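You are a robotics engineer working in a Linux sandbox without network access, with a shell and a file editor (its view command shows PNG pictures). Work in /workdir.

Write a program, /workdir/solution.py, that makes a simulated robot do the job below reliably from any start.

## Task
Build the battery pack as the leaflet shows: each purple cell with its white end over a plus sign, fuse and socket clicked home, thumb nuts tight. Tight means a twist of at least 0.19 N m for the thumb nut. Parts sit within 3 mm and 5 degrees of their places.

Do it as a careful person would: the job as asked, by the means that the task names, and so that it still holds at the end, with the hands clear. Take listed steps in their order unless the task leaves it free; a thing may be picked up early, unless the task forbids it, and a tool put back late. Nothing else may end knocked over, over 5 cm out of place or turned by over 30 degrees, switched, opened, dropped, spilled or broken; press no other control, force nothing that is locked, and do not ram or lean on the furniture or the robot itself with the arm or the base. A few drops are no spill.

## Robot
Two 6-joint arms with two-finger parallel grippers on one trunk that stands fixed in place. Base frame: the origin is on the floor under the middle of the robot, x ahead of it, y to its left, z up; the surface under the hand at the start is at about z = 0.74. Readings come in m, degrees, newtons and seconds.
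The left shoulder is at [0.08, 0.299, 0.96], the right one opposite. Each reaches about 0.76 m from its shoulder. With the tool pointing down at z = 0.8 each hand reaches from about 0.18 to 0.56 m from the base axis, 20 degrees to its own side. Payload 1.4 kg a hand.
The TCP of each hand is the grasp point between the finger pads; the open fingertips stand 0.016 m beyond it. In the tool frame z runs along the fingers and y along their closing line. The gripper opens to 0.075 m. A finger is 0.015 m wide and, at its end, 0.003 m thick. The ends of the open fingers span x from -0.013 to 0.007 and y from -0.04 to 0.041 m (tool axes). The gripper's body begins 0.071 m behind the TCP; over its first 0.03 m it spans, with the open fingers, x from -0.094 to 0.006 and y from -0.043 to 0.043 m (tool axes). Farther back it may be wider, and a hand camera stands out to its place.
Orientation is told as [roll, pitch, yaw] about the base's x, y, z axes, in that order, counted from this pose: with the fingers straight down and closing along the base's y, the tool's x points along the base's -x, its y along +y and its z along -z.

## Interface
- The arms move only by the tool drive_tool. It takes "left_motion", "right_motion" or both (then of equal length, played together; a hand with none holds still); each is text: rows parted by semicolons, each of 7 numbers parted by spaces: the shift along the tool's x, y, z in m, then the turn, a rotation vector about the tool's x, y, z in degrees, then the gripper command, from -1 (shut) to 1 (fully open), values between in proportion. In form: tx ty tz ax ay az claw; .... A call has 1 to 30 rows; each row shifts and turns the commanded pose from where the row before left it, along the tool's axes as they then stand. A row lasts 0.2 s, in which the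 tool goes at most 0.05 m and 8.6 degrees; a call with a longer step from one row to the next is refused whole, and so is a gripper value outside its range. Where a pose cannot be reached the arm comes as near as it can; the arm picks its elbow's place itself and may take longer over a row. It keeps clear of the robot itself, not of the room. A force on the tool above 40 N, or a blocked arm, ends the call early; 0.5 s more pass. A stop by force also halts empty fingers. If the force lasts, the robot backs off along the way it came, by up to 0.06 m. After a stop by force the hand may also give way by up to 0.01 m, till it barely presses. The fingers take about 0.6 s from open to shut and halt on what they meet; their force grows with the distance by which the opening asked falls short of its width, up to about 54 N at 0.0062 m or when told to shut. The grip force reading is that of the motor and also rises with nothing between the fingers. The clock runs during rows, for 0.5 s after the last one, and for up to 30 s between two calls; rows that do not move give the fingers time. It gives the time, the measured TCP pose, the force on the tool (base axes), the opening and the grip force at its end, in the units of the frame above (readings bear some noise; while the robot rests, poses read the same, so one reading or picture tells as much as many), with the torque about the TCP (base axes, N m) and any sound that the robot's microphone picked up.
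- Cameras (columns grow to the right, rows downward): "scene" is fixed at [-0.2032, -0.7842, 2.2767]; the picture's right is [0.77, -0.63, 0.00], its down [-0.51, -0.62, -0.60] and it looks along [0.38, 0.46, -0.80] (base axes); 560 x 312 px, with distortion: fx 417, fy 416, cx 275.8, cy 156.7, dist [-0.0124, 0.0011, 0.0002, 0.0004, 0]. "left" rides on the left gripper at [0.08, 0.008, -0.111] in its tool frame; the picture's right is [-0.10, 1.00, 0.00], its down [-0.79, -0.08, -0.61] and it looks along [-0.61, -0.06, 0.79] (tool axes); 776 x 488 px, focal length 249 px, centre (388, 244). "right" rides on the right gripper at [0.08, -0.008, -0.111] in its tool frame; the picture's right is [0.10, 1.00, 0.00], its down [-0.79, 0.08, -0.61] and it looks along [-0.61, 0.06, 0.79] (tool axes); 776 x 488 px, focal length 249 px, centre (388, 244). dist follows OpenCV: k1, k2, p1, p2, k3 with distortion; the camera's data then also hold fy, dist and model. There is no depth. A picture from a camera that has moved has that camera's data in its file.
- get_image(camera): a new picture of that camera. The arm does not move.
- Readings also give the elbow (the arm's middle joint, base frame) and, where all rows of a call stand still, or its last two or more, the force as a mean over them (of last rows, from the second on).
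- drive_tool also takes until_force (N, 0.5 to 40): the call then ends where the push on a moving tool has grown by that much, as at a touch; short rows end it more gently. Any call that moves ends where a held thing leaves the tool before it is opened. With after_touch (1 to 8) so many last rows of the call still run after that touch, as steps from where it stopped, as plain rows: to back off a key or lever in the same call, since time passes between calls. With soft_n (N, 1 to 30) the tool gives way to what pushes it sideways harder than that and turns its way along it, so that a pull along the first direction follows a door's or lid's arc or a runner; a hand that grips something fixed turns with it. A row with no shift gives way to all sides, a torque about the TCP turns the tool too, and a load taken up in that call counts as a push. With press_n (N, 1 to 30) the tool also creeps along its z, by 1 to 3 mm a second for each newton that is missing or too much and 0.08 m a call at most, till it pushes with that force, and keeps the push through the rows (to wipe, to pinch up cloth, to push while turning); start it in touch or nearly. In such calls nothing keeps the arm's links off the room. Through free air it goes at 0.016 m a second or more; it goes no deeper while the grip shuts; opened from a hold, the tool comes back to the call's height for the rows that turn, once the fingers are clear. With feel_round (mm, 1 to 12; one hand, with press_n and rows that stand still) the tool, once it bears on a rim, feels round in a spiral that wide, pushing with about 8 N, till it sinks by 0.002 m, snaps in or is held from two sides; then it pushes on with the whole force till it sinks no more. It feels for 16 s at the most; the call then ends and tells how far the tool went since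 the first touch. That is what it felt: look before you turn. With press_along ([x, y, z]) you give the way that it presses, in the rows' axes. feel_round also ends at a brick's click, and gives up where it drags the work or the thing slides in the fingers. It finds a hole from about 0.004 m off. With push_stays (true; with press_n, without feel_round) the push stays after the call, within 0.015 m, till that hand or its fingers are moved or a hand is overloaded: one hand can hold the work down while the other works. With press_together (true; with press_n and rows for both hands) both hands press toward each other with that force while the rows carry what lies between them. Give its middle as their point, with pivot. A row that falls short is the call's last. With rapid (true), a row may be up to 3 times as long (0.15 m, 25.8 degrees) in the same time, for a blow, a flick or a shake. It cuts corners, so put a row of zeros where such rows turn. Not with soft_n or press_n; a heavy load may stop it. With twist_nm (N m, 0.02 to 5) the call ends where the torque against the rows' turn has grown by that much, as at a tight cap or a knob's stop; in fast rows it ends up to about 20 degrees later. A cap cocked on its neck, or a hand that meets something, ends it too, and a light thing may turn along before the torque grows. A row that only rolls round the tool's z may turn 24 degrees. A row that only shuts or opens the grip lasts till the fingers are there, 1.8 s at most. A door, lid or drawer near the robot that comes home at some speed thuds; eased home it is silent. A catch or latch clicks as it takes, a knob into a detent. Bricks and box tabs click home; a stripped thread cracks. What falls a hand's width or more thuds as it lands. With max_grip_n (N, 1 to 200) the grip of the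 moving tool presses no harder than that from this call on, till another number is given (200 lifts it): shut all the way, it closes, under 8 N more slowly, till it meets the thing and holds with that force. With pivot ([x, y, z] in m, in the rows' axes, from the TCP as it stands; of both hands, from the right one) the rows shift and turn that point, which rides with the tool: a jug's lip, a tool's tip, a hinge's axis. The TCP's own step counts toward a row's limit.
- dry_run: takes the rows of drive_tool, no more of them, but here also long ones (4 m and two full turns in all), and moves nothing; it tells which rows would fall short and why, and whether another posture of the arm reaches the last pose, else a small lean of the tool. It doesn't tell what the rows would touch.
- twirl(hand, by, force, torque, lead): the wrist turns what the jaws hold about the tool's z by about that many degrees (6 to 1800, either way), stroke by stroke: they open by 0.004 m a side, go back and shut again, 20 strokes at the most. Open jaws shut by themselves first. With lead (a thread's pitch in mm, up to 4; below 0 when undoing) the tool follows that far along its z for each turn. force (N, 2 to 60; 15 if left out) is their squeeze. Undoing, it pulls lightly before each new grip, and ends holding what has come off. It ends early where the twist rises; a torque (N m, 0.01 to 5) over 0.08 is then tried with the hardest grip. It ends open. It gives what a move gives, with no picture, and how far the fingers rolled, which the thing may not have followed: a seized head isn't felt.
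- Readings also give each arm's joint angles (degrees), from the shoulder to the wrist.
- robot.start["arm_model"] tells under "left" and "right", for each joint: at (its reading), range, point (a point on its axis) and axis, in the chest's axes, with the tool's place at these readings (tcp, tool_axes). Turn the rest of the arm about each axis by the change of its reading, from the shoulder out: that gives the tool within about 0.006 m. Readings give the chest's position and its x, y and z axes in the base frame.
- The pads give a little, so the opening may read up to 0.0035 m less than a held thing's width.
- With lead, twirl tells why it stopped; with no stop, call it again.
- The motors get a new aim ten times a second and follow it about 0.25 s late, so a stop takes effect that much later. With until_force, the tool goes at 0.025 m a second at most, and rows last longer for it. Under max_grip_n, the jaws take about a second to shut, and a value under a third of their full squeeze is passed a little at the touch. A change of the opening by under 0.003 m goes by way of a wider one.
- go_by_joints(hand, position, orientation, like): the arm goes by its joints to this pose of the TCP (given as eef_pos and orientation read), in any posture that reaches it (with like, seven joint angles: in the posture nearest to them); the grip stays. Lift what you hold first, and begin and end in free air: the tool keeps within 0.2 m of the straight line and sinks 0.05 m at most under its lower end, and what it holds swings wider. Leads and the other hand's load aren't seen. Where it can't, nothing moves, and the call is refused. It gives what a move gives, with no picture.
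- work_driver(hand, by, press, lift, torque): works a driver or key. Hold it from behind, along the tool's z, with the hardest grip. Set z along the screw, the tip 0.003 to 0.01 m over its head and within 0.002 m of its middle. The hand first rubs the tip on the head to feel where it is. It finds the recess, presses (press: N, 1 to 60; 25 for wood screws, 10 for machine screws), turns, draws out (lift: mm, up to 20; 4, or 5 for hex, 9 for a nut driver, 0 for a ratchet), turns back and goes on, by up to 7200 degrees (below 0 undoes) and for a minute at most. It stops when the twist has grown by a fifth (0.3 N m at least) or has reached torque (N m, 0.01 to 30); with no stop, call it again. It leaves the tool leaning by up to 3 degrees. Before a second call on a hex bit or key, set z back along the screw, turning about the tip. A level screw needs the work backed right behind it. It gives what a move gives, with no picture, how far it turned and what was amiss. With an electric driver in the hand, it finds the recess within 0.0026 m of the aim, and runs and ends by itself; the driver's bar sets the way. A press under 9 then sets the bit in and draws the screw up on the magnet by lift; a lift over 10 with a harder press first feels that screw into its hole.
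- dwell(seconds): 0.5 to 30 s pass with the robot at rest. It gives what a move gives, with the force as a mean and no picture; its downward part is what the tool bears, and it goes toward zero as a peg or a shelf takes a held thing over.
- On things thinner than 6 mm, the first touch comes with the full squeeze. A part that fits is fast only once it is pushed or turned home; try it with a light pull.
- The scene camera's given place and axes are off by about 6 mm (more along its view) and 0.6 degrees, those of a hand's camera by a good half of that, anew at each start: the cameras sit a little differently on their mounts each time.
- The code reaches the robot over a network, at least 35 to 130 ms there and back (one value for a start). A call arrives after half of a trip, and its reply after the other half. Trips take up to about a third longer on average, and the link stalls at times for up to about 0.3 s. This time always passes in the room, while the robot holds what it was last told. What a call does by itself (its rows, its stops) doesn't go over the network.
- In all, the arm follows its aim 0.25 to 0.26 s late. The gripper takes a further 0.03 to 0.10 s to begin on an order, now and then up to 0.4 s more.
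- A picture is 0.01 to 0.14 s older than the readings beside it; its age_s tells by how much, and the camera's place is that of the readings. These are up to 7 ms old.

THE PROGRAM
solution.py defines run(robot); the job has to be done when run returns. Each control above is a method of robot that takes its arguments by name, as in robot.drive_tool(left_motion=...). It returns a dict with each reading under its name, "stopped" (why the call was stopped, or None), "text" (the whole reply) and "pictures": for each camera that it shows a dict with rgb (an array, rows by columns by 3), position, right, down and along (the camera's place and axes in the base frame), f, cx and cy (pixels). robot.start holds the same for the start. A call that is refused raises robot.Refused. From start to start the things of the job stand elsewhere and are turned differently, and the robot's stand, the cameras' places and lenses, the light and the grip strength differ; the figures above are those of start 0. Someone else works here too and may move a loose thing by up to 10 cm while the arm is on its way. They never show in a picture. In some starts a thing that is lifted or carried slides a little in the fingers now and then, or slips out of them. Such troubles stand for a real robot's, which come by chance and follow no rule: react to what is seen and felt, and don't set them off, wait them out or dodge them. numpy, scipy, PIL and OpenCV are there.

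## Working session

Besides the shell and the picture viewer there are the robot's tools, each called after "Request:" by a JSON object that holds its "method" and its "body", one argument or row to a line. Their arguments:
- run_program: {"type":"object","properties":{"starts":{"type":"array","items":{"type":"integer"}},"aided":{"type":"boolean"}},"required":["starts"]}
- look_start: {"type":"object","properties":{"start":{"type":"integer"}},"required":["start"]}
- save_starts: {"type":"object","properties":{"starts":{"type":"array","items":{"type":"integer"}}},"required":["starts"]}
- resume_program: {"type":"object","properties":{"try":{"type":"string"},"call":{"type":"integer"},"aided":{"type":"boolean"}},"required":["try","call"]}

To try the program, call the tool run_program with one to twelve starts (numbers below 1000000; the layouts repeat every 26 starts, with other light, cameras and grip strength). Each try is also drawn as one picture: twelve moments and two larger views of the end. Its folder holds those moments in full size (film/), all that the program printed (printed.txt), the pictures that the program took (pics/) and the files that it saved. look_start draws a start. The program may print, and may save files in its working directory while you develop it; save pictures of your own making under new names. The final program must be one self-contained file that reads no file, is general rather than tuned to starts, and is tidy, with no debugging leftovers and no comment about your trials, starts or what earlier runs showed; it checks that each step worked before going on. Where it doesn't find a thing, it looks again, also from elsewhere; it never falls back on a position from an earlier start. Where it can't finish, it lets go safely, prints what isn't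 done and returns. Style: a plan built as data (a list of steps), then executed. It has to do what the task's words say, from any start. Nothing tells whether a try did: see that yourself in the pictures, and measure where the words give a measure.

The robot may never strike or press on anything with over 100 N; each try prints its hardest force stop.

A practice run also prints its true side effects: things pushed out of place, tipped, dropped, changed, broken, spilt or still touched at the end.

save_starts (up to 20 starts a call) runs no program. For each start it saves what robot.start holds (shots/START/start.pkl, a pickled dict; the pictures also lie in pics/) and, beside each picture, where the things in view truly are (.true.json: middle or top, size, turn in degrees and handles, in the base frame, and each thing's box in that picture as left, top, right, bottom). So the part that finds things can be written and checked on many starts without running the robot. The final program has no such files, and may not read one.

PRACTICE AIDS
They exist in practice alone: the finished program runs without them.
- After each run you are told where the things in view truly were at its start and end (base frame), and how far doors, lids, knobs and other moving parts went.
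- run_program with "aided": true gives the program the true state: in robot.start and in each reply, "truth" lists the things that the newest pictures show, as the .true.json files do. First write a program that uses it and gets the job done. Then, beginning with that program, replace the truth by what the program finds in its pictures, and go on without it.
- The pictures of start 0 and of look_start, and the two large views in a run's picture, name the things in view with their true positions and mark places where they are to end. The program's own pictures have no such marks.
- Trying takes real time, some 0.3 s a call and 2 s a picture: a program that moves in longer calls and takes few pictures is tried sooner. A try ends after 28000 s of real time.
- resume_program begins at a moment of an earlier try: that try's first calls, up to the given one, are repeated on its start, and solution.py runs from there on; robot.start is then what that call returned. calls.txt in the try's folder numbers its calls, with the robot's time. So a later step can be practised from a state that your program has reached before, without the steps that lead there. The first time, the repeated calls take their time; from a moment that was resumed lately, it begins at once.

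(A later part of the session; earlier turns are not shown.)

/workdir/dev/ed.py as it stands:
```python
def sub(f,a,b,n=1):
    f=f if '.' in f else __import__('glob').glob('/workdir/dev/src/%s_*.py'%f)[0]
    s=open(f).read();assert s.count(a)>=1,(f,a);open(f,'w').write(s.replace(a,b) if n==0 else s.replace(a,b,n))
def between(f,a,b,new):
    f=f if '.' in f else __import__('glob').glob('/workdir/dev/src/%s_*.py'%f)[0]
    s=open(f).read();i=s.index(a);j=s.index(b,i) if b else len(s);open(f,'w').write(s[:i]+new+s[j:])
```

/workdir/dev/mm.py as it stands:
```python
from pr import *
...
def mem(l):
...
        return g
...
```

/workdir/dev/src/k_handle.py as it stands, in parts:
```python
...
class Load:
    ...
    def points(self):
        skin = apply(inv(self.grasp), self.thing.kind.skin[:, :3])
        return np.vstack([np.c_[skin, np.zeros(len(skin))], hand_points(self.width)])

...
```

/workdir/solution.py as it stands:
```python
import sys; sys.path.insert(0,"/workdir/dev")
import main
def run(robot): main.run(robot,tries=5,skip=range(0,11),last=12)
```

```bash
cd /workdir/dev; cat mm.py; cat build.py; wc -l src/*.py
```

```text
from pr import *
import resource,j_plan,tracemalloc
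def mem(l):
mem('start')
w=load_state(states('044_start30')[1]);S=leaflet_seats(w.housing.pose,w.plus);f=[t for t in w.scene.things if t.kind is FUSE]
for n in ('grasps_of','lying_grasps','spare_places','plan_relay'):
    def wrapf(fn,n=n):
        def g(*a): r=fn(*a);mem(n);return r
        return g
    setattr(j_plan,n,wrapf(getattr(j_plan,n)))
j_plan.plan_move(w.scene,w.arms,f,S[11]);mem('planned')
"""python build.py [out]: concatenates src/a..l without the dev lines"""
import glob,re,sys
HEAD='''"""Builds the battery pack of the leaflet.

The hand cameras first survey the bench; their sightings of the housing calibrate both arms. Each part is then found
by fitting its shape to the pictures. The plan is a list of steps in the leaflet's order. For each part, a grasp is
chosen (by way of a spare place if one grasp can't do it), and the part is measured in the fingers, put in and checked.
"""
'''
parts=[]
for f in sorted(glob.glob('/workdir/dev/src/?_*.py')):
    parts.append(''.join(l for l in open(f) if not l.rstrip().endswith('# dev')).strip('\n'))
s=HEAD+'\n'+'\n\n\n'.join(parts)+'\n'
s=re.sub(r'\n{4,}','\n\n\n',s)
open(sys.argv[1] if len(sys.argv)>1 else '/workdir/solution.py','w').write(s)
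print(len(s.split('\n')),'lines; longest',max(map(len,s.split('\n'))))
   219 src/a_geom.py
    86 src/b_arm.py
   362 src/c_vision.py
   216 src/d_hand.py
   208 src/e_parts.py
   154 src/f_calib.py
   204 src/g_scene.py
   253 src/h_find.py
   175 src/i_survey.py
   429 src/j_plan.py
   627 src/k_handle.py
   297 src/l_job.py
  3230 total
```

```bash
cd /workdir/dev; grep -n "def distance" -B2 -A22 src/*.py; grep -n "def bounds" -A8 src/*.py
```

```text
src/a_geom.py-213-        return reach, solid, normal
src/a_geom.py-214-
src/a_geom.py:215:    def distance(self, points):
src/a_geom.py-216-        """A lower bound of each point's distance from the shape; below zero inside it."""
src/a_geom.py-217-        points = np.c_[points, -np.ones(len(points))].astype(np.float32)
src/a_geom.py-218-        return np.min([(planes.reshape(-1, 4) @ points.T).reshape(*planes.shape[:2], -1).max(0).min(0)
src/a_geom.py-219-                       for _, planes in self.groups], axis=0)
--
src/g_scene.py-47-        return middle - half, middle + half
src/g_scene.py-48-
src/g_scene.py:49:    def distance(self, points):
src/g_scene.py-50-        return self.kind.body.distance(apply(inv(self.pose), points))
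src/g_scene.py-51-
src/g_scene.py-52-
src/g_scene.py-53-class Scene:
src/g_scene.py-54-    """What stands on the bench: things of known shape, and a map of the heights of all else.
src/g_scene.py-55-
src/g_scene.py-56-    No route is lower than `cruise`, which is raised when an arm has met something on its way."""
src/g_scene.py-57-
src/g_scene.py-58-    def __init__(self):
src/g_scene.py-59-        self.things, self.area, self.corner, self.cruise = [], None, None, 0.0
src/g_scene.py-60-        self.heights, self.wide_heights, self.bare = None, None, None
src/g_scene.py-61-
src/g_scene.py-62-    def chart(self, views, least_height):
src/g_scene.py-63-        """Maps the bench's edges, the tall things that stand around, and how far it is bare round each spot, parts aside."""
src/g_scene.py-64-        def square(cells):
src/g_scene.py-65-            return np.ones((cells, cells), np.uint8)
src/g_scene.py-66-
src/g_scene.py-67-        overhead = Overhead(views, *WHOLE_BENCH, 5.0)
src/g_scene.py-68-        heights = np.full((len(overhead.x), len(overhead.y)), 300, np.float32)
src/g_scene.py-69-        for level, view in itertools.product((160, 120, 90, 60, 30, 0), views):
src/g_scene.py-70-            bench = (overhead.layer(view, level) == BENCH).astype(np.uint8)
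src/g_scene.py-71-            heights[cv2.morphologyEx(bench, cv2.MORPH_OPEN, square(5)) > 0] = level
src/g_scene.py:44:    def bounds(self):
src/g_scene.py-45-        middle = apply(self.pose, self.kind.body.bounds.mean(0))
src/g_scene.py-46-        half = np.abs(self.pose[:3, :3]) @ self.kind.size / 2
src/g_scene.py-47-        return middle - half, middle + half
src/g_scene.py-48-
src/g_scene.py-49-    def distance(self, points):
src/g_scene.py-50-        return self.kind.body.distance(apply(inv(self.pose), points))
src/g_scene.py-51-
src/g_scene.py-52-
```

```bash
cd /workdir/dev; python - <<'E'
from ed import *
sub('a','''        return np.min([(planes.reshape(-1, 4) @ points.T).reshape(*planes.shape[:2], -1).max(0).min(0)
                       for _, planes in self.groups], axis=0)''','''        return np.concatenate([np.min([(planes.reshape(-1, 4) @ batch.T).reshape(*planes.shape[:2], -1).max(0).min(0)
                                       for _, planes in self.groups], axis=0)
                               for batch in np.array_split(points, len(points) // 8000 + 1)])''')
E
tail -8 src/a_geom.py; python mm.py | tail -8; python build.py; cd /workdir; python -c "import solution; print('ok')"; grep -n "dev\b\|log(" solution.py | head
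```

```text
        return reach, solid, normal

    def distance(self, points):
        """A lower bound of each point's distance from the shape; below zero inside it."""
        points = np.c_[points, -np.ones(len(points))].astype(np.float32)
        return np.concatenate([np.min([(planes.reshape(-1, 4) @ batch.T).reshape(*planes.shape[:2], -1).max(0).min(0)
                                       for _, planes in self.groups], axis=0)
                               for batch in np.array_split(points, len(points) // 8000 + 1)])
start {'VmHWM': '84364', 'RssAnon': '39648', 'RssFile': '44716', 'RssShmem': '0'} 0
grasps_of {'VmHWM': '86540', 'RssAnon': '41628', 'RssFile': '44912', 'RssShmem': '0'} 0
grasps_of {'VmHWM': '105396', 'RssAnon': '42736', 'RssFile': '45528', 'RssShmem': '0'} 1
spare_places {'VmHWM': '118696', 'RssAnon': '42144', 'RssFile': '46108', 'RssShmem': '0'} 1
grasps_of {'VmHWM': '118696', 'RssAnon': '42144', 'RssFile': '46108', 'RssShmem': '0'} 1
lying_grasps {'VmHWM': '121704', 'RssAnon': '55368', 'RssFile': '46108', 'RssShmem': '0'} 1
plan_relay {'VmHWM': '135764', 'RssAnon': '58492', 'RssFile': '46108', 'RssShmem': '0'} 2
planned {'VmHWM': '135764', 'RssAnon': '58492', 'RssFile': '46108', 'RssShmem': '0'} 2
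3177 lines; longest 140
ok
1463:    cost = np.log(np.linalg.norm(ways, axis=1)) + 1.5 * np.maximum(0.75 - unit(ways)[:, 2], 0)
2430:                costs = np.log(np.linalg.norm(ways, axis=1)) + 2.5 * np.maximum(0.72 - unit(ways)[:, 2], 0)
2431:                offers.append((np.sort(costs)[:25].mean() - 0.02 * np.log(len(costs)) - 0.05 * (arm is self.working),
```

Request:
{"method": "run_program", "body": {
  "starts": [75,56,57,58,59,60,61,62,63,64,65,66],
  "aided": false
}}

```text
start 75: the program ran to its end; ended at 3765 s after 1641 calls; force stops 0; side effects: none; picture: runs/045_start75/film.png
truly, at the start (base frame, m): battery cell middle [0.462, 0.283, 0.753], turned -75.0 degrees; battery cell middle [0.472, 0.242, 0.753], turned -75.0 degrees; battery cell middle [0.483, 0.201, 0.753], turned -75.0 degrees; battery cell middle [0.684, -0.065, 0.749], turned -161.0 degrees; battery cell middle [0.384, 0.262, 0.753], turned -75.0 degrees; battery cell middle [0.395, 0.222, 0.753], turned -75.0 degrees; battery cell middle [0.387, 0.177, 0.753], turned -75.0 degrees; battery cell middle [0.416, 0.141, 0.753], turned -75.0 degrees; contact plate middle [0.62, 0.241, 0.761], turned -96.0 degrees; contact plate middle [0.664, 0.236, 0.761], turned -96.0 degrees; control board middle [0.565, -0.489, 0.756], turned -73.0 degrees; hold-down bar middle [0.356, -0.384, 0.747], turned 67.0 degrees; pack lid middle [0.44, -0.107, 0.759], turned -90.0 degrees; fuse middle [0.544, -0.419, 0.762], turned -95.0 degrees; output socket middle [0.632, -0.453, 0.756], turned 115.0 degrees; thumb nut middle [0.475, -0.323, 0.753], turned 85.0 degrees
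truly, at the end (base frame, m): battery cell middle [0.567, -0.098, 0.759], turned 90.0 degrees; battery cell middle [0.567, -0.12, 0.759], turned 90.0 degrees; battery cell middle [0.568, 0.013, 0.759], turned -90.0 degrees; battery cell middle [0.569, -0.054, 0.759], turned -90.0 degrees; battery cell middle [0.568, -0.032, 0.759], turned 90.0 degrees; battery cell middle [0.567, -0.075, 0.759], turned -90.0 degrees; battery cell middle [0.567, -0.009, 0.759], turned -90.0 degrees; battery cell middle [0.568, 0.035, 0.759], turned -90.0 degrees; contact plate middle [0.531, -0.042, 0.766], turned 90.0 degrees; contact plate middle [0.605, -0.042, 0.766], turned -90.0 degrees; control board middle [0.585, -0.176, 0.772], turned -90.0 degrees; hold-down bar middle [0.568, -0.04, 0.776], turned -90.0 degrees; pack lid middle [0.569, -0.083, 0.791], turned 90.0 degrees; fuse middle [0.546, -0.156, 0.767], turned -90.0 degrees; output socket middle [0.536, -0.185, 0.767], turned -91.0 degrees; thumb nut middle [0.595, 0.061, 0.795], turned 92.0 degrees
cell 8: the cell is not where it was
cell 4: the cell 4 does not go in
socket: the socket does not go in
The battery pack is built.

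start 56: the program ran to its end; ended at 222 s after 120 calls; force stops 0; side effects: none; picture: runs/045_start56/film.png
truly, at the start (base frame, m): battery cell middle [0.475, 0.242, 0.753], turned -90.0 degrees; battery cell middle [0.475, 0.2, 0.753], turned -90.0 degrees; battery cell middle [0.475, 0.158, 0.753], turned -90.0 degrees; battery cell middle [0.666, -0.081, 0.749], turned 45.0 degrees; battery cell middle [0.377, 0.247, 0.756], turned -122.0 degrees; battery cell middle [0.395, 0.2, 0.753], turned -90.0 degrees; battery cell middle [0.395, 0.158, 0.753], turned -90.0 degrees; battery cell middle [0.395, 0.116, 0.753], turned -90.0 degrees; contact plate middle [0.651, 0.167, 0.761], turned -61.0 degrees; contact plate middle [0.69, 0.189, 0.761], turned -61.0 degrees; control board middle [0.357, -0.491, 0.75], turned -81.0 degrees; hold-down bar middle [0.412, -0.455, 0.747], turned -88.0 degrees; pack lid middle [0.419, -0.144, 0.759], turned -72.0 degrees; fuse middle [0.6, -0.604, 0.744], turned 116.0 degrees; output socket middle [0.583, -0.462, 0.762], turned -49.0 degrees; thumb nut middle [0.663, -0.534, 0.747], turned -66.0 degrees
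truly, at the end (base frame, m): battery cell middle [0.475, 0.242, 0.753], turned -90.0 degrees; battery cell middle [0.475, 0.2, 0.753], turned -90.0 degrees; battery cell middle [0.666, -0.081, 0.749], turned 45.0 degrees; battery cell middle [0.377, 0.247, 0.756], turned -122.0 degrees; battery cell middle [0.395, 0.2, 0.753], turned -90.0 degrees; battery cell middle [0.395, 0.158, 0.753], turned -90.0 degrees; battery cell middle [0.395, 0.116, 0.753], turned -90.0 degrees; contact plate middle [0.652, 0.167, 0.761], turned -61.0 degrees; contact plate middle [0.474, -0.03, 0.756], turned -80.0 degrees; control board middle [0.357, -0.491, 0.75], turned -81.0 degrees; hold-down bar middle [0.412, -0.455, 0.747], turned -88.0 degrees; pack lid middle [0.419, -0.144, 0.759], turned -72.0 degrees; fuse middle [0.6, -0.604, 0.744], turned 116.0 degrees; output socket middle [0.583, -0.462, 0.762], turned -49.0 degrees; thumb nut middle [0.663, -0.534, 0.747], turned -66.0 degrees; thumb nut middle [0.511, -0.399, 0.753], turned 85.0 degrees
blue plate: the hand met something: stopped in row 3 (left hand): the force on the tool changed by as much as was asked; the commanded pose now lies on the row's line, as far along as the tool got
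blue plate: there is no free way for the left arm
blue plate: there is no free way for the left arm
blue plate: there is no free way for the left arm
blue plate: there is no free way for the left arm
blue plate: there is no free way for the left arm
blue plate: there is no free way for the left arm
blue plate: there is no free way for the left arm
blue plate: there is no free way for the left arm
blue plate: there is no free way for the left arm
blue plate: there is no free way for the left arm
blue plate: there is no free way for the left arm
Stopped, as the blue plate could not be put in. Not done: blue plate, red plate, cell 1, cell 8, cell 2, cell 7, cell 3, cell 6, cell 4, cell 5, check before the bar, bar, fuse, socket, board, check before the lid, lid, thumb nut 1, thumb nut 2, thumb nut 3, thumb nut 4.

start 57: the program ran to its end; ended at 2687 s after 1171 calls; force stops 0; side effects: none; picture: runs/045_start57/film.png
truly, at the start (base frame, m): battery cell middle [0.32, 0.379, 0.753], turned -82.0 degrees; battery cell middle [0.326, 0.338, 0.753], turned -82.0 degrees; battery cell middle [0.332, 0.296, 0.753], turned -82.0 degrees; battery cell middle [0.335, 0.096, 0.749], turned -163.0 degrees; battery cell middle [0.238, 0.393, 0.753], turned -19.0 degrees; battery cell middle [0.247, 0.327, 0.753], turned -82.0 degrees; battery cell middle [0.253, 0.285, 0.753], turned -82.0 degrees; battery cell middle [0.259, 0.243, 0.753], turned -82.0 degrees; contact plate middle [0.488, 0.329, 0.761], turned -95.0 degrees; contact plate middle [0.532, 0.325, 0.761], turned -95.0 degrees; control board middle [0.176, -0.157, 0.75], turned 80.0 degrees; hold-down bar middle [0.252, -0.315, 0.747], turned -98.0 degrees; pack lid middle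 [0.258, 0.017, 0.759], turned -90.0 degrees; fuse middle [0.438, -0.271, 0.75], turned -15.0 degrees; output socket middle [0.456, -0.392, 0.762], turned -22.0 degrees; thumb nut middle [0.396, -0.184, 0.748], turned 125.0 degrees
truly, at the end (base frame, m): battery cell middle [0.417, 0.09, 0.759], turned 90.0 degrees; battery cell middle [0.419, 0.002, 0.759], turned 90.0 degrees; battery cell middle [0.417, 0.112, 0.759], turned -90.0 degrees; battery cell middle [0.418, -0.02, 0.759], turned 90.0 degrees; battery cell middle [0.417, 0.134, 0.759], turned -90.0 degrees; battery cell middle [0.418, 0.046, 0.759], turned -90.0 degrees; battery cell middle [0.417, 0.068, 0.759], turned 90.0 degrees; battery cell middle [0.418, 0.023, 0.759], turned -90.0 degrees; contact plate middle [0.382, 0.057, 0.766], turned 90.0 degrees; contact plate middle [0.454, 0.057, 0.766], turned 90.0 degrees; control board middle [0.435, -0.078, 0.772], turned -90.0 degrees; hold-down bar middle [0.418, 0.059, 0.776], turned -90.0 degrees; pack lid middle [0.418, 0.016, 0.791], turned -90.0 degrees; fuse middle [0.396, -0.057, 0.767], turned 90.0 degrees; output socket middle [0.386, -0.086, 0.766], turned -90.0 degrees; thumb nut middle [0.445, 0.16, 0.795], turned -49.0 degrees
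The battery pack is built.

start 58: the program ran to its end; ended at 2806 s after 1212 calls; force stops 0; side effects: none; picture: runs/045_start58/film.png
truly, at the start (base frame, m): battery cell middle [0.373, 0.435, 0.753], turned -90.0 degrees; battery cell middle [0.373, 0.393, 0.753], turned -90.0 degrees; battery cell middle [0.373, 0.351, 0.753], turned -90.0 degrees; battery cell middle [0.412, 0.264, 0.749], turned 94.0 degrees; battery cell middle [0.291, 0.459, 0.753], turned 32.0 degrees; battery cell middle [0.293, 0.393, 0.753], turned -90.0 degrees; battery cell middle [0.293, 0.351, 0.753], turned -90.0 degrees; battery cell middle [0.235, 0.258, 0.749], turned 117.0 degrees; contact plate middle [0.519, 0.361, 0.761], turned -72.0 degrees; contact plate middle [0.561, 0.375, 0.761], turned -72.0 degrees; control board middle [0.337, -0.162, 0.762], turned 49.0 degrees; hold-down bar middle [0.32, -0.202, 0.747], turned 90.0 degrees; pack lid middle [0.346, 0.073, 0.759], turned -83.0 degrees; fuse middle [0.495, -0.239, 0.75], turned -38.0 degrees; output socket middle [0.634, -0.359, 0.756], turned -55.0 degrees; thumb nut middle [0.546, -0.3, 0.753], turned -165.0 degrees
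truly, at the end (base frame, m): battery cell middle [0.469, 0.097, 0.759], turned -90.0 degrees; battery cell middle [0.468, 0.075, 0.759], turned -90.0 degrees; battery cell middle [0.467, 0.163, 0.759], turned -90.0 degrees; battery cell middle [0.467, 0.031, 0.759], turned 90.0 degrees; battery cell middle [0.468, 0.185, 0.759], turned -90.0 degrees; battery cell middle [0.467, 0.119, 0.759], turned 90.0 degrees; battery cell middle [0.469, 0.141, 0.759], turned 90.0 degrees; battery cell middle [0.468, 0.053, 0.759], turned 90.0 degrees; contact plate middle [0.431, 0.108, 0.766], turned -90.0 degrees; contact plate middle [0.504, 0.108, 0.766], turned 90.0 degrees; control board middle [0.485, -0.026, 0.772], turned -90.0 degrees; hold-down bar middle [0.467, 0.11, 0.776], turned 90.0 degrees; pack lid middle [0.467, 0.068, 0.791], turned -90.0 degrees; fuse middle [0.446, -0.006, 0.767], turned 90.0 degrees; output socket middle [0.437, -0.035, 0.766], turned -90.0 degrees; thumb nut middle [0.441, -0.075, 0.795], turned 109.0 degrees
thumb nut 1: the fingers did not get hold of the nut
The battery pack is built.

start 59: the program ran to its end; ended at 2797 s after 1253 calls; force stops 0; side effects: none; picture: runs/045_start59/film.png
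truly, at the start (base frame, m): battery cell middle [0.408, 0.227, 0.753], turned 89.0 degrees; battery cell middle [0.382, 0.186, 0.753], turned -92.0 degrees; battery cell middle [0.38, 0.144, 0.753], turned -92.0 degrees; battery cell middle [0.379, 0.102, 0.753], turned -92.0 degrees; battery cell middle [0.214, 0.241, 0.749], turned -167.0 degrees; battery cell middle [0.302, 0.188, 0.753], turned -92.0 degrees; battery cell middle [0.3, 0.146, 0.753], turned -92.0 degrees; battery cell middle [0.299, 0.104, 0.753], turned -92.0 degrees; contact plate middle [0.493, 0.174, 0.761], turned -100.0 degrees; contact plate middle [0.537, 0.167, 0.761], turned -100.0 degrees; control board middle [0.575, -0.526, 0.75], turned 125.0 degrees; hold-down bar middle [0.274, -0.416, 0.747], turned 81.0 degrees; pack lid middle [0.332, -0.112, 0.759], turned -90.0 degrees; fuse middle [0.475, -0.486, 0.75], turned 95.0 degrees; output socket middle [0.61, -0.609, 0.756], turned -57.0 degrees; thumb nut middle [0.447, -0.399, 0.753], turned -78.0 degrees
truly, at the end (base frame, m): battery cell middle [0.468, -0.148, 0.759], turned 90.0 degrees; battery cell middle [0.468, -0.082, 0.759], turned 90.0 degrees; battery cell middle [0.468, -0.17, 0.759], turned 90.0 degrees; battery cell middle [0.468, -0.015, 0.759], turned -90.0 degrees; battery cell middle [0.468, -0.061, 0.759], turned 90.0 degrees; battery cell middle [0.468, -0.105, 0.759], turned -90.0 degrees; battery cell middle [0.468, -0.127, 0.759], turned -90.0 degrees; battery cell middle [0.468, -0.038, 0.759], turned -90.0 degrees; contact plate middle [0.432, -0.093, 0.766], turned -90.0 degrees; contact plate middle [0.505, -0.093, 0.766], turned -90.0 degrees; control board middle [0.486, -0.227, 0.772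], turned -90.0 degrees; hold-down bar middle [0.468, -0.091, 0.776], turned -90.0 degrees; pack lid middle [0.468, -0.132, 0.791], turned -90.0 degrees; fuse middle [0.446, -0.207, 0.767], turned 90.0 degrees; output socket middle [0.436, -0.236, 0.766], turned -91.0 degrees; thumb nut middle [0.441, -0.276, 0.795], turned 95.0 degrees
cell 5: the cell is not in the fingers
The battery pack is built.

start 60: the program ran to its end; ended at 2770 s after 1174 calls; force stops 0; side effects: none; picture: runs/045_start60/film.png
truly, at the start (base frame, m): battery cell middle [0.385, 0.192, 0.753], turned -85.0 degrees; battery cell middle [0.389, 0.15, 0.753], turned -85.0 degrees; battery cell middle [0.393, 0.109, 0.753], turned -85.0 degrees; battery cell middle [0.397, 0.067, 0.753], turned -85.0 degrees; battery cell middle [0.26, 0.208, 0.753], turned 48.0 degrees; battery cell middle [0.309, 0.143, 0.753], turned -85.0 degrees; battery cell middle [0.313, 0.101, 0.753], turned -85.0 degrees; battery cell middle [0.317, 0.059, 0.753], turned -85.0 degrees; contact plate middle [0.496, 0.102, 0.761], turned -96.0 degrees; contact plate middle [0.54, 0.098, 0.761], turned -96.0 degrees; control board middle [0.562, -0.246, 0.75], turned 167.0 degrees; hold-down bar middle [0.339, -0.543, 0.747], turned 82.0 degrees; pack lid middle [0.328, -0.224, 0.759], turned -96.0 degrees; fuse middle [0.486, -0.482, 0.75], turned -95.0 degrees; output socket middle [0.621, -0.573, 0.756], turned -166.0 degrees; thumb nut middle [0.44, -0.607, 0.751], turned 38.0 degrees
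truly, at the end (base frame, m): battery cell middle [0.467, -0.154, 0.759], turned -90.0 degrees; battery cell middle [0.468, -0.132, 0.759], turned 90.0 degrees; battery cell middle [0.468, -0.177, 0.759], turned -90.0 degrees; battery cell middle [0.468, -0.221, 0.759], turned 90.0 degrees; battery cell middle [0.468, -0.198, 0.759], turned 90.0 degrees; battery cell middle [0.468, -0.11, 0.759], turned 90.0 degrees; battery cell middle [0.468, -0.088, 0.759], turned -90.0 degrees; contact plate middle [0.432, -0.143, 0.766], turned -90.0 degrees; contact plate middle [0.503, -0.143, 0.766], turned -90.0 degrees; control board middle [0.485, -0.277, 0.772], turned -90.0 degrees; hold-down bar middle [0.468, -0.142, 0.776], turned -90.0 degrees; pack lid middle [0.467, -0.183, 0.791], turned -90.0 degrees; fuse middle [0.446, -0.257, 0.767], turned 90.0 degrees; output socket middle [0.437, -0.286, 0.766], turned -90.0 degrees; thumb nut middle [0.441, -0.04, 0.795], turned 116.0 degrees; thumb nut middle [0.495, -0.04, 0.795], turned -2.0 degrees
The battery pack is built.

start 61: the program ran to its end; ended at 2812 s after 1259 calls; force stops 0; side effects: none; picture: runs/045_start61/film.png
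truly, at the start (base frame, m): battery cell middle [0.465, 0.317, 0.753], turned -12.0 degrees; battery cell middle [0.44, 0.248, 0.753], turned -92.0 degrees; battery cell middle [0.438, 0.206, 0.753], turned -92.0 degrees; battery cell middle [0.427, 0.065, 0.749], turned -149.0 degrees; battery cell middle [0.284, 0.3, 0.749], turned 179.0 degrees; battery cell middle [0.36, 0.251, 0.753], turned -92.0 degrees; battery cell middle [0.358, 0.209, 0.753], turned -92.0 degrees; battery cell middle [0.357, 0.167, 0.753], turned -92.0 degrees; contact plate middle [0.546, 0.211, 0.761], turned -86.0 degrees; contact plate middle [0.59, 0.214, 0.761], turned -86.0 degrees; control board middle [0.348, -0.452, 0.759], turned 93.0 degrees; hold-down bar middle [0.323, -0.389, 0.747], turned 93.0 degrees; pack lid middle [0.327, -0.071, 0.759], turned -84.0 degrees; fuse middle [0.533, -0.381, 0.75], turned -12.0 degrees; output socket middle [0.556, -0.43, 0.762], turned -5.0 degrees; thumb nut middle [0.438, -0.252, 0.747], turned -70.0 degrees
truly, at the end (base frame, m): battery cell middle [0.518, 0.034, 0.759], turned -90.0 degrees; battery cell middle [0.517, -0.032, 0.759], turned 90.0 degrees; battery cell middle [0.519, 0.013, 0.759], turned -90.0 degrees; battery cell middle [0.518, -0.12, 0.759], turned 90.0 degrees; battery cell middle [0.517, -0.009, 0.759], turned 90.0 degrees; battery cell middle [0.518, -0.054, 0.759], turned -90.0 degrees; battery cell middle [0.518, -0.076, 0.759], turned -90.0 degrees; battery cell middle [0.518, -0.098, 0.759], turned 90.0 degrees; contact plate middle [0.482, -0.042, 0.766], turned -90.0 degrees; contact plate middle [0.555, -0.042, 0.766], turned -90.0 degrees; control board middle [0.536, -0.176, 0.772], turned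 -90.0 degrees; hold-down bar middle [0.518, -0.041, 0.776], turned -90.0 degrees; pack lid middle [0.519, -0.083, 0.791], turned -90.0 degrees; fuse middle [0.496, -0.157, 0.767], turned 90.0 degrees; output socket middle [0.486, -0.186, 0.766], turned -90.0 degrees; thumb nut middle [0.491, -0.226, 0.795], turned -136.0 degrees
cell 1: the cell 1 does not go in
fuse: the fingers don't get round the fuse
fuse: the fingers don't get round the fuse
fuse: the fingers don't get round the fuse
thumb nut 4: the nut is not where it was
The battery pack is built.

start 62: the program ran to its end; ended at 3023 s after 1303 calls; force stops 0; side effects: none; picture: runs/045_start62/film.png
truly, at the start (base frame, m): battery cell middle [0.441, 0.293, 0.753], turned -87.0 degrees; battery cell middle [0.443, 0.251, 0.753], turned -87.0 degrees; battery cell middle [0.445, 0.209, 0.753], turned -87.0 degrees; battery cell middle [0.476, 0.144, 0.754], turned -13.0 degrees; battery cell middle [0.342, 0.313, 0.753], turned 29.0 degrees; battery cell middle [0.363, 0.247, 0.753], turned -87.0 degrees; battery cell middle [0.365, 0.205, 0.753], turned -87.0 degrees; battery cell middle [0.337, 0.125, 0.749], turned -101.0 degrees; contact plate middle [0.598, 0.241, 0.761], turned -99.0 degrees; contact plate middle [0.642, 0.234, 0.761], turned -99.0 degrees; control board middle [0.298, -0.482, 0.758], turned 113.0 degrees; hold-down bar middle [0.304, -0.361, 0.747], turned -101.0 degrees; pack lid middle [0.323, -0.083, 0.759], turned -84.0 degrees; fuse middle [0.741, -0.419, 0.744], turned 167.0 degrees; output socket middle [0.608, -0.222, 0.756], turned -23.0 degrees; thumb nut middle [0.493, -0.28, 0.747], turned -25.0 degrees
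truly, at the end (base frame, m): battery cell middle [0.518, -0.053, 0.759], turned -90.0 degrees; battery cell middle [0.518, -0.075, 0.759], turned -90.0 degrees; battery cell middle [0.519, 0.013, 0.759], turned -90.0 degrees; battery cell middle [0.519, 0.035, 0.759], turned -90.0 degrees; battery cell middle [0.517, -0.12, 0.759], turned 90.0 degrees; battery cell middle [0.518, -0.032, 0.759], turned 90.0 degrees; battery cell middle [0.519, -0.01, 0.759], turned 90.0 degrees; battery cell middle [0.519, -0.097, 0.759], turned 90.0 degrees; contact plate middle [0.482, -0.042, 0.766], turned 90.0 degrees; contact plate middle [0.555, -0.043, 0.766], turned 90.0 degrees; control board middle [0.535, -0.176, 0.772], turned -90.0 degrees; hold-down bar middle [0.518, -0.041, 0.776], turned -90.0 degrees; pack lid middle [0.518, -0.082, 0.791], turned -90.0 degrees; fuse middle [0.496, -0.157, 0.767], turned 90.0 degrees; output socket middle [0.487, -0.186, 0.766], turned -90.0 degrees; thumb nut middle [0.545, 0.06, 0.795], turned -98.0 degrees
blue plate: the blue plate does not go in
The battery pack is built.

start 63: the program ran to its end; ended at 2640 s after 1143 calls; force stops 0; side effects: none; picture: runs/045_start63/film.png
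truly, at the start (base frame, m): battery cell middle [0.362, 0.248, 0.753], turned -93.0 degrees; battery cell middle [0.359, 0.206, 0.753], turned -93.0 degrees; battery cell middle [0.357, 0.164, 0.753], turned -93.0 degrees; battery cell middle [0.562, 0.078, 0.749], turned -7.0 degrees; battery cell middle [0.259, 0.31, 0.749], turned -90.0 degrees; battery cell middle [0.279, 0.211, 0.753], turned -93.0 degrees; battery cell middle [0.277, 0.169, 0.753], turned -93.0 degrees; battery cell middle [0.275, 0.127, 0.753], turned -93.0 degrees; contact plate middle [0.49, 0.217, 0.761], turned -63.0 degrees; contact plate middle [0.53, 0.237, 0.761], turned -63.0 degrees; control board middle [0.56, -0.037, 0.753], turned 129.0 degrees; hold-down bar middle [0.302, -0.354, 0.747], turned -50.0 degrees; pack lid middle [0.283, -0.085, 0.759], turned -87.0 degrees; fuse middle [0.514, -0.438, 0.75], turned -127.0 degrees; output socket middle [0.576, -0.448, 0.756], turned 144.0 degrees; thumb nut middle [0.38, -0.062, 0.747], turned -155.0 degrees
truly, at the end (base frame, m): battery cell middle [0.468, -0.032, 0.759], turned 90.0 degrees; battery cell middle [0.469, 0.013, 0.759], turned -90.0 degrees; battery cell middle [0.469, 0.035, 0.759], turned -90.0 degrees; battery cell middle [0.468, -0.12, 0.759], turned 90.0 degrees; battery cell middle [0.469, -0.01, 0.759], turned 90.0 degrees; battery cell middle [0.469, -0.098, 0.759], turned 90.0 degrees; battery cell middle [0.469, -0.054, 0.759], turned -90.0 degrees; battery cell middle [0.469, -0.075, 0.759], turned -90.0 degrees; contact plate middle [0.432, -0.042, 0.766], turned -90.0 degrees; contact plate middle [0.505, -0.042, 0.766], turned -90.0 degrees; control board middle [0.486, -0.177, 0.772],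 turned -90.0 degrees; hold-down bar middle [0.468, -0.042, 0.776], turned 90.0 degrees; pack lid middle [0.468, -0.082, 0.791], turned -91.0 degrees; fuse middle [0.446, -0.157, 0.767], turned 90.0 degrees; output socket middle [0.437, -0.186, 0.766], turned -91.0 degrees; thumb nut middle [0.495, 0.06, 0.795], turned 170.0 degrees
The battery pack is built.

start 64: the program ran to its end; ended at 2619 s after 1168 calls; force stops 0; side effects: none; picture: runs/045_start64/film.png
truly, at the start (base frame, m): battery cell middle [0.337, 0.188, 0.753], turned -90.0 degrees; battery cell middle [0.337, 0.146, 0.753], turned -90.0 degrees; battery cell middle [0.337, 0.104, 0.753], turned -90.0 degrees; battery cell middle [0.257, 0.188, 0.753], turned -90.0 degrees; battery cell middle [0.257, 0.146, 0.753], turned -90.0 degrees; battery cell middle [0.257, 0.104, 0.753], turned -90.0 degrees; battery cell middle [0.257, 0.062, 0.753], turned -90.0 degrees; contact plate middle [0.446, 0.178, 0.761], turned -104.0 degrees; contact plate middle [0.489, 0.167, 0.761], turned -104.0 degrees; control board middle [0.596, -0.544, 0.75], turned -45.0 degrees; hold-down bar middle [0.292, -0.404, 0.747], turned -46.0 degrees; pack lid middle [0.281, -0.145, 0.759], turned -87.0 degrees; fuse middle [0.468, -0.457, 0.75], turned 99.0 degrees; output socket middle [0.518, -0.603, 0.756], turned -111.0 degrees; thumb nut middle [0.456, -0.326, 0.747], turned 118.0 degrees; thumb nut middle [0.463, -0.502, 0.753], turned -5.0 degrees
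truly, at the end (base frame, m): battery cell middle [0.468, -0.148, 0.759], turned 90.0 degrees; battery cell middle [0.468, -0.17, 0.759], turned 90.0 degrees; battery cell middle [0.469, -0.103, 0.759], turned -90.0 degrees; battery cell middle [0.469, -0.082, 0.759], turned 90.0 degrees; battery cell middle [0.469, -0.125, 0.759], turned -90.0 degrees; contact plate middle [0.432, -0.092, 0.766], turned -90.0 degrees; contact plate middle [0.505, -0.092, 0.766], turned -90.0 degrees; control board middle [0.485, -0.226, 0.772], turned -90.0 degrees; hold-down bar middle [0.468, -0.091, 0.776], turned 90.0 degrees; pack lid middle [0.467, -0.133, 0.791], turned -90.0 degrees; fuse middle [0.446, -0.206, 0.767], turned 90.0 degrees; output socket middle [0.437, -0.235, 0.766], turned -90.0 degrees; thumb nut middle [0.441, -0.275, 0.795], turned -164.0 degrees; thumb nut middle [0.495, -0.276, 0.795], turned -62.0 degrees; thumb nut middle [0.495, 0.01, 0.795], turned 159.0 degrees; black test lead middle [0.308, -0.657, 0.742]
The battery pack is built.

start 65: the program ran to its end; ended at 2657 s after 1179 calls; force stops 0; side effects: none; picture: runs/045_start65/film.png
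truly, at the start (base frame, m): battery cell middle [0.329, 0.195, 0.753], turned -92.0 degrees; battery cell middle [0.328, 0.153, 0.753], turned -92.0 degrees; battery cell middle [0.326, 0.111, 0.753], turned -92.0 degrees; battery cell middle [0.348, -0.001, 0.749], turned -174.0 degrees; battery cell middle [0.25, 0.198, 0.753], turned -92.0 degrees; battery cell middle [0.248, 0.156, 0.753], turned -92.0 degrees; battery cell middle [0.246, 0.114, 0.753], turned -92.0 degrees; battery cell middle [0.245, 0.072, 0.753], turned -92.0 degrees; contact plate middle [0.443, 0.105, 0.761], turned -76.0 degrees; contact plate middle [0.485, 0.115, 0.761], turned -76.0 degrees; control board middle [0.519, -0.451, 0.754], turned -149.0 degrees; hold-down bar middle [0.246, -0.485, 0.747], turned -73.0 degrees; pack lid middle [0.239, -0.164, 0.759], turned 74.0 degrees; fuse middle [0.472, -0.522, 0.762], turned -85.0 degrees; output socket middle [0.478, -0.577, 0.762], turned -85.0 degrees; thumb nut middle [0.413, -0.367, 0.748], turned -23.0 degrees
truly, at the end (base frame, m): battery cell middle [0.418, -0.198, 0.759], turned 90.0 degrees; battery cell middle [0.417, -0.22, 0.759], turned 90.0 degrees; battery cell middle [0.417, -0.087, 0.759], turned -90.0 degrees; battery cell middle [0.417, -0.065, 0.759], turned -90.0 degrees; battery cell middle [0.419, -0.154, 0.759], turned -90.0 degrees; battery cell middle [0.419, -0.132, 0.759], turned 90.0 degrees; battery cell middle [0.418, -0.176, 0.759], turned -90.0 degrees; battery cell middle [0.419, -0.109, 0.759], turned 90.0 degrees; contact plate middle [0.381, -0.143, 0.766], turned -90.0 degrees; contact plate middle [0.454, -0.142, 0.766], turned -90.0 degrees; control board middle [0.435, -0.277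, 0.772], turned -90.0 degrees; hold-down bar middle [0.418, -0.141, 0.776], turned 90.0 degrees; pack lid middle [0.419, -0.184, 0.791], turned 90.0 degrees; fuse middle [0.395, -0.257, 0.767], turned -90.0 degrees; output socket middle [0.386, -0.286, 0.766], turned -91.0 degrees; thumb nut middle [0.445, -0.326, 0.795], turned 63.0 degrees
cell 4: the cell is not where it was
The battery pack is built.

start 66: the program ran to its end; ended at 3164 s after 1414 calls; force stops 0; side effects: none; picture: runs/045_start66/film.png
truly, at the start (base frame, m): battery cell middle [0.439, 0.206, 0.753], turned -84.0 degrees; battery cell middle [0.443, 0.164, 0.753], turned -84.0 degrees; battery cell middle [0.448, 0.122, 0.753], turned -84.0 degrees; battery cell middle [0.452, 0.08, 0.753], turned -84.0 degrees; battery cell middle [0.333, 0.289, 0.749], turned -73.0 degrees; battery cell middle [0.364, 0.156, 0.753], turned -84.0 degrees; battery cell middle [0.368, 0.114, 0.753], turned -84.0 degrees; battery cell middle [0.372, 0.072, 0.753], turned -84.0 degrees; contact plate middle [0.604, 0.144, 0.761], turned -53.0 degrees; contact plate middle [0.64, 0.17, 0.761], turned -53.0 degrees; control board middle [0.385, -0.362, 0.758], turned -147.0 degrees; hold-down bar middle [0.418, -0.432, 0.747], turned -92.0 degrees; pack lid middle [0.395, -0.153, 0.759], turned -95.0 degrees; fuse middle [0.713, -0.526, 0.744], turned 46.0 degrees; output socket middle [0.534, -0.34, 0.762], turned -68.0 degrees; thumb nut middle [0.593, -0.414, 0.754], turned 105.0 degrees
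truly, at the end (base frame, m): battery cell middle [0.567, -0.103, 0.759], turned -90.0 degrees; battery cell middle [0.569, -0.147, 0.759], turned 90.0 degrees; battery cell middle [0.568, -0.037, 0.759], turned -90.0 degrees; battery cell middle [0.57, -0.015, 0.759], turned -90.0 degrees; battery cell middle [0.568, -0.059, 0.759], turned 90.0 degrees; battery cell middle [0.568, -0.082, 0.759], turned 90.0 degrees; battery cell middle [0.567, -0.125, 0.759], turned -90.0 degrees; battery cell middle [0.568, -0.17, 0.759], turned 90.0 degrees; contact plate middle [0.532, -0.092, 0.766], turned -90.0 degrees; contact plate middle [0.605, -0.092, 0.766], turned 90.0 degrees; control board middle [0.585, -0.226, 0.772], turned -90.0 degrees; hold-down bar middle [0.568, -0.091, 0.776], turned -90.0 degrees; pack lid middle [0.568, -0.133, 0.791], turned 89.0 degrees; fuse middle [0.546, -0.207, 0.767], turned 90.0 degrees; output socket middle [0.537, -0.236, 0.766], turned -91.0 degrees; thumb nut middle [0.595, 0.01, 0.795], turned 105.0 degrees
fuse: the fuse can't be reached
fuse: the fuse can't be reached
fuse: the fuse is not in the fingers
fuse: the fuse can't be reached
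fuse: the fuse can't be reached
fuse: the fuse can't be reached
The battery pack is built.
```

```bash
cd /workdir; cp solution.py dev/solution_045.py; cp -r dev/src dev/src_v11; ls runs/045_start75 runs/045_start75/film; ls runs/045_start75/pics | wc -l; for s in 75 56 57 58 59 60 61 62 63 64 65 66; do echo $s $(stat -c %y runs/045_start$s/pics/$(ls runs/045_start$s/pics | head -1) | cut -c12-19) $(stat -c %y runs/045_start$s/film.png | cut -c12-19); done; cat dev/src/l_job.py
```

```text
runs/045_start75:
calls.txt
film
film.png
pics
printed.txt
solution.py

runs/045_start75/film:
00_0s.png
01_94s.png
02_183s.png
03_348s.png
04_677s.png
05_927s.png
06_1269s.png
07_1568s.png
08_2163s.png
09_2957s.png
10_3284s.png
11_3765s.png
698
75 00:00:00 00:00:00
56 00:00:00 00:00:00
57 00:00:00 00:00:00
58 00:00:00 00:00:00
59 00:00:00 00:00:00
60 00:00:00 00:00:00
61 00:00:00 00:00:00
62 00:00:00 00:00:00
63 00:00:00 00:00:00
64 00:00:00 00:00:00
65 00:00:00 00:00:00
66 00:00:00 00:00:00
from k_handle import *  # dev

# ---------------------------------------------------------------- the job

TRIES = 12
MOST_SEARCHES = 4
# What ends one try: a trouble, or a search for a pose or a way that comes up empty.
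SETBACKS = (Trouble, ValueError, IndexError)
LID_ENDS = (118, -118)
INSIDES = (*PLATES, CELL, BAR, FUSE, SOCKET, BOARD)
Step = collections.namedtuple("Step", "name action subject")


def leaflet_seats(housing, plus_sides):
    """The leaflet's steps, as the seats to fill in their order."""
    seat = functools.partial(Seat, housing)

    def plate_seat(kind, side, leans, pivot, righting):
        """A plate goes in with one end first, is drawn to the end wall, and then to its side wall."""
        way = np.multiply(((-6, -8, 46, -4.5, 0), (-6, -8, 30.5, -4.5, 0), (-6, 7, 30.5, -4.5, 0), (-6, 5, 14, 0, 0),
                           (4.5, 3, 14, 0, 0), (3, 2, 5, 0, 0), (1, 1, 0, 0, 0)), (side, 1, 1, 1, 1)).tolist()
        return seat(kind.name, kind, (36.4 * side, 40.45, 23.6), 0, 27, 8, grid(0, (0, 2, 4)), leans, pivot, [way],
                    righting=righting)

    def cell_seat(i):
        """A cell goes in with either end first, is drawn to the plate there, and then laid level."""
        way = ((-5.5, 0, 44, 0, 12), (-5.5, 0, 31, 0, 12), (5, 0, 31, 0, 12), (5, 0, 25, 0, 2), (3, 0, 17, 0, 0), (0.5, 0, 0, 0, 0))
        drops = np.vstack([grid(0, (2, 4, 6, 8, 10)), grid((-2, 2), (5, 8)), grid((-4, 4), 8.5)])
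        return seat("cell %d" % (i + 1), CELL, (0, CELL_YS[i], 16.8), 90 - 90 * plus_sides[i], 32, 23, drops,
                    ways=[np.multiply(way, (side, 1, 1, 1, side)).tolist() for side in (1, -1)])

    def bar_seat():
        """The bar goes with one end into the deeper notch, is drawn to that notch's back, and then laid level."""
        way = [(0, -4, 25, -2.5, 0), (0, -4, 9, -2.5, 0), (2.5, -4, 9, -2.5, 0), (-2.5, -4, 9, -2.5, 0),
               (0, 5, 9, -2.5, 0), (0, 3, 4, 0, 0), (0, 0.5, 0, 0, 0)]
        return seat("bar", BAR, (0, 42.2, 33.4), 0, 15, 6.5, grid(0, (0, 2)), (0, 3, 6, 9), (0, 0, -6.9), [way])

    return [
        plate_seat(BLUE_PLATE, 1, (0, 3, 6, 9, 12), (-2.6, 0, -16), 50),
        plate_seat(RED_PLATE, -1, (0, 2.5, 5), (-2.6, 0, 6), 0),
        *map(cell_seat, (0, 7, 1, 6, 2, 5, 3, 4)),
        bar_seat(),
        seat("fuse", FUSE, (-22.2, -74, 25), 0, 11, 8, grid(0, (0, 2, 4)), (0, 3, 6), (0, 0, -10),
             push=25, snaps=True, slim=True),
        seat("socket", SOCKET, (-30.8, -103.4, 23.5), 0, 22, 8, grid(0, (0, 3, 6)), (0, 3), push=25, snaps=True),
        seat("board", BOARD, (18, -94.45, 29.5), 0, 10, 4.5, grid(0, (0, 2)), push=4),
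        seat("lid", LID, (0, 0, 49), 0, 17, 6.5, grid(0, (0, 2)), (0, 3, 6, 9), (-27, 0, -6.5), jam=12, wiggles=(4.5, 6.5, 8)),
        *(seat("thumb nut %d" % (i + 1), NUT, (*stud, 59.3), 0, 8, 5.5, push=6, thread=6.1)
          for i, stud in enumerate(STUDS[[0, 3, 1, 2]]))]


class Assembler(Handler):
    """Carries out the steps of the plan, checks each, and mends what went wrong."""

    def __init__(self, robot):
        super().__init__(robot)
        self.current, self.heard, self.shaken = None, 0, False

    @property
    def clicks(self):
        """The clicks since a part was last taken."""
        return sum(arm.clicks for arm in self.arms) - self.heard

    def loose(self):
        return [thing for thing in self.scene.things if thing.kind.holds and thing not in self.placed]

    def in_the_way(self, thing, reach):
        """The loose things within reach of a thing, the nearest first."""
        gaps = [(thing.distance(apply(other.pose, other.kind.skin[:, :3])).min(), other)
                for other in self.loose() if other is not thing]
        return [other for gap, other in sorted(gaps, key=lambda pair: pair[0]) if gap < reach]

    def next_move(self, seat):
        """The next move toward filling a seat; it may be one that clears something away. None: look first."""
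        things = sorted((thing for thing in self.loose() if thing.kind is seat.kind), key=lambda thing: (
            thing is not self.current, lies_level(thing), np.linalg.norm(thing.place - seat.place)))
        if not things or not things[0].sure:
            self.make_sure(things[0] if things else Thing(seat.kind, seat.pose))
            return None
        things = things[:4 if things[0] is not self.current and lies_level(things[0]) else 1]
        blockers = [other for other in self.in_the_way(things[0], 12) if lies_on(self.scene, other, things[0])]
        if not blockers:
            try:
                return plan_move(self.scene, self.arms, things, seat)
            except Crowded:
                blockers = self.in_the_way(things[0], 45)
        things[0].sure = False
        for blocker in blockers:
            with contextlib.suppress(Trouble):
                return plan_move(self.scene, self.arms, [blocker])
        self.current = things[0]
        if things[0].failures % 2:
            self.draw_in(things[0])
        raise Trouble("the %s can't be reached" % seat.kind.name)

    def fetch(self, seat):
        """Gets a part for the seat into a hand, in a grasp with which it can be put in; unless it lies there already."""
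        for _ in range(12):
            thing = self.current
            if thing and thing.kind is seat.kind and thing.sure and thing.failures % 2 and seat.holds(thing.pose):
                return thing
            move = self.next_move(seat)
            if move and not move.thing.sure:
                self.make_sure(move.thing)
            elif move:
                self.current, self.heard = move.thing, self.heard + self.clicks
                self.take(move)
                if move.spare is None:
                    return move.thing
                self.put_away(move.spare)
        raise Trouble("no grasp takes the %s to its place" % seat.kind.name)

    def is_seated(self, seat, thing):
        """Looks whether a part sits in its seat: from where the hand is and, in doubt, from several sides."""
        def seen_in_seat(views):
            thing.pose = seat.home(left)
            fit = locate(self.scene, thing, views, 1.2, 2, seat.kind in (CELL, SOCKET), 4, 4)
            [show("seat %.2f" % fit.score, view, seat.place, 25 + 0.45 * seat.kind.size.max(), [(e, o)]) for view, e, o in zip(views, fit.edges, fit.own)]  # dev
            log("  seat", fit.score, fit.share, "miss", *seat.miss(fit.pose), difference(fit.pose, seat.home(fit.pose)) * [1, 1, 1, 57, 57, 57])  # dev
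            thing.pose, thing.score = fit.pose, fit.score
            return fit.score * seat.holds(fit.pose)

        left = thing.pose
        if seen_in_seat([self.sight_housing(self.working)]) > FAIR_SCORE + 0.05:
            return True
        views = self.close_views(thing)
        score, seated = seen_in_seat(views), thing.pose
        if score > FAIR_SCORE + 0.05:
            return True
        thing.pose = left
        thing.sure = self.look_closely(thing, views) > FAIR_SCORE
        log("  seat", thing.score, "miss", *seat.miss(thing.pose), difference(thing.pose, seat.home(thing.pose)) * [1, 1, 1, 57, 57, 57])  # dev
        if score > max(thing.score - 0.08, 0.3):
            thing.pose, thing.score = seated, max(score, FAINT_SCORE + 0.01)
        return seat.holds(thing.pose) and thing.score > FAINT_SCORE

    def bed_in(self, seat, thing):
        """Checks a part that has been left in its seat; presses it if it stands proud or has not clicked home."""
        if seat.kind is LID:
            return self.bed_lid(seat, thing)
        for force in (MOST_PRESS_N, HARD_PUSH_N, None) if seat.snaps else (10, 20, None):
            seated = self.is_seated(seat, thing)
            if self.clicks and (seated or thing.score < FAIR_SCORE) if seat.snaps else seated:
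                return
            sideways, height = seat.miss(thing.pose)
            if not force or thing.score < FAINT_SCORE or sideways > 7 or height > seat.entry / 2 + 2:
                raise Trouble("the %s does not sit in its place" % seat.name)
            self.press(thing, force)

    def bed_lid(self, seat, lid):
        """The lid wedges on its studs easily, and pictures show that badly. So both ends are pressed, and felt to be down."""
        lid.pose = seat.home(lid.pose)
        for _ in range(2):
            if all([self.press_end(lid, (0, y, 0)) for y in LID_ENDS]):
                return
        raise Trouble("the lid does not sit in its place")

    def tighten(self, seat, nut):
        """Screws a nut down till it is tight, and checks that it has come down on the lid."""
        nut.pose, down = seat.pose, copy.copy(seat)
        down.pose = shift(z=-seat.thread) @ seat.pose
        for _ in range(3):
            torque = self.screw_down(nut, nut.place[2] - down.pose[2, 3])
            if self.is_seated(down, nut) and torque > TIGHT_NM:
                return
            if down.miss(nut.pose)[0] > 5.5 or nut.score < FAINT_SCORE:
                raise Trouble("the %s has come off its stud" % seat.name)
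        raise Stuck("the %s does not get tight" % seat.name)

    def recover(self):
        """After a trouble: puts away what the hand still holds, or notes where it fell."""
        if self.current:
            self.current.failures += 1
        self.shaken |= bool(self.working) and self.housing.distance([self.working.tool[:3, 3] * [1, 1, 0]])[0] < 80
        if self.load and self.load.arm.gap > 0.8:
            try:
                self.back_off(self.load.arm)
                self.put_away()
            except SETBACKS:
                log("PUT AWAY", __import__("traceback").format_exc())  # dev
                self.touch_down()
        if self.load:
            thing = self.load.thing
            self.let_go(min(self.load.arm.gap + 9, FULL_GAP))
            thing.pose, thing.score, thing.sure = pose(thing.place * [1, 1, 0]) @ thing.kind.rests[0], 0.0, False

    def persist(self, name, action, tries, thing=None):
        """Tries an action till it works. Tells whether it did."""
        self.current, troubles = thing, []
        while len(troubles) < tries and sum(isinstance(trouble, Missing) for trouble in troubles) < MOST_SEARCHES:
            try:
                action()
                return True
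            except SETBACKS as trouble:
                troubles.append(trouble)
                print("%s: %s" % (name, trouble))
                log("TROUBLE", trouble if isinstance(trouble, Trouble) else __import__("traceback").format_exc())  # dev
                self.recover()
        return False

    def shut_in(self, seats):
        """The parts behind the housing that would be hard to reach once their turn has come."""
        def cost(thing, others):
            scene = copy.copy(self.scene)
            scene.things = scene.things + others
            return best_grasp(Source(scene, self.arms, thing))[0]

        for thing in self.loose():
            if thing.place[0] > self.housing.place[0] and self.housing.distance([thing.place])[0] < 130:
                earlier = itertools.takewhile(lambda seat: seat.kind is not thing.kind, seats)
                log("  behind", thing.kind.name, thing.place, cost(thing, []), cost(thing, [Thing(s.kind, s.pose) for s in itertools.takewhile(lambda seat: seat.kind is not thing.kind, seats)]))  # dev
                if cost(thing, [Thing(seat.kind, seat.pose) for seat in earlier]) > cost(thing, []) + REGRASP_COST:
                    yield thing

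    def bring_near(self, thing):
        """A step: moves a part to an easier place. If that fails, the part's own step is left to cope."""
        def action():
            if not thing.sure:
                self.make_sure(thing)
            move = plan_move(self.scene, self.arms, [thing])
            self.take(move)
            self.put_away(move.spare)

        self.persist("far " + thing.kind.name, action, 3, thing)

    def has_come_out(self, thing, views):
        """Whether a part that was put in is now clearly seen to lie elsewhere."""
        seat, seated, views = self.placed[thing], thing.pose, best_views(views, thing.place, 3)
        fit = views and locate(self.scene, thing, views, 1.2, 2, False, 4, 4)
        if fit: log("  audit", seat.name, fit.score, *seat.miss(fit.pose))  # dev
        with contextlib.suppress(Trouble):
            if not (fit and fit.score > FAINT_SCORE and seat.holds(fit.pose) or self.is_seated(seat, thing)):
                self.make_sure(thing)
                if thing.score > FAIR_SCORE and not seat.holds(thing.pose):
                    return True
        thing.pose = seated
        self.scene.things += [thing] * (thing not in self.scene.things)
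        return False

    def look_over(self, kinds):
        """A step: looks whether the parts of these kinds are still in their seats, and puts back any that has come out."""
        def action():
            views = self.views_of(np.mean([thing.place for thing in things], 0), 3, HIGH_SPOTS[:2])
            strays[:] = [thing for thing in things if self.has_come_out(thing, views)]

        things, strays, current = [thing for thing in self.placed if thing.kind in kinds], [], self.current
        if things and not any(thing.kind is LID for thing in self.placed):
            self.persist("check", action, 2)
        self.shaken = False
        for seat, thing in [(self.placed.pop(thing), thing) for thing in strays]:
            print("%s: it has come out" % seat.name)
            self.fill(seat, thing)
        self.current = current

    def fill(self, seat, part=None):
        """A step: puts a part in its seat. After a trouble near the housing, the parts in it are checked first."""
        def action():
            if self.shaken and (not self.current or self.current.sure and not self.over_housing(self.current.place)):
                self.look_over(INSIDES)
            thing = self.fetch(seat)
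            if self.load:
                self.insert(seat)
            self.bed_in(seat, thing)
            if seat.thread:
                self.tighten(seat, thing)
            else:
                thing.pose = seat.home(thing.pose)
            self.placed[thing] = seat

        if not self.persist(seat.name, action, TRIES, part):
            raise Stuck("the %s could not be put in" % seat.name)


def build_plan(assembler, plus_sides):
    """The steps: parts that would get shut in are brought near; then each seat is filled, with checks before covering."""
    seats = leaflet_seats(assembler.housing.pose, plus_sides)
    plan = [Step("far " + thing.kind.name, assembler.bring_near, thing) for thing in assembler.shut_in(seats)]
    for seat in seats:
        if seat.kind in (BAR, LID):
            plan.append(Step("check before the " + seat.name, assembler.look_over, INSIDES))
        plan.append(Step(seat.name, assembler.fill, seat))
    return plan


def run(robot):
    assembler, plan = Assembler(robot), None
    try:
        plan = build_plan(assembler, assembler.survey())
        while plan:
            plan[0].action(plan[0].subject)
            plan.pop(0)
        print("The battery pack is built.")
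    except (Stuck, *SETBACKS) as reason:
        print("Stopped, as %s. Not done: %s." % (reason, ", ".join(step.name for step in plan) if plan else "all steps"))
    with contextlib.suppress(*SETBACKS):
        assembler.recover()
        assembler.park()
```

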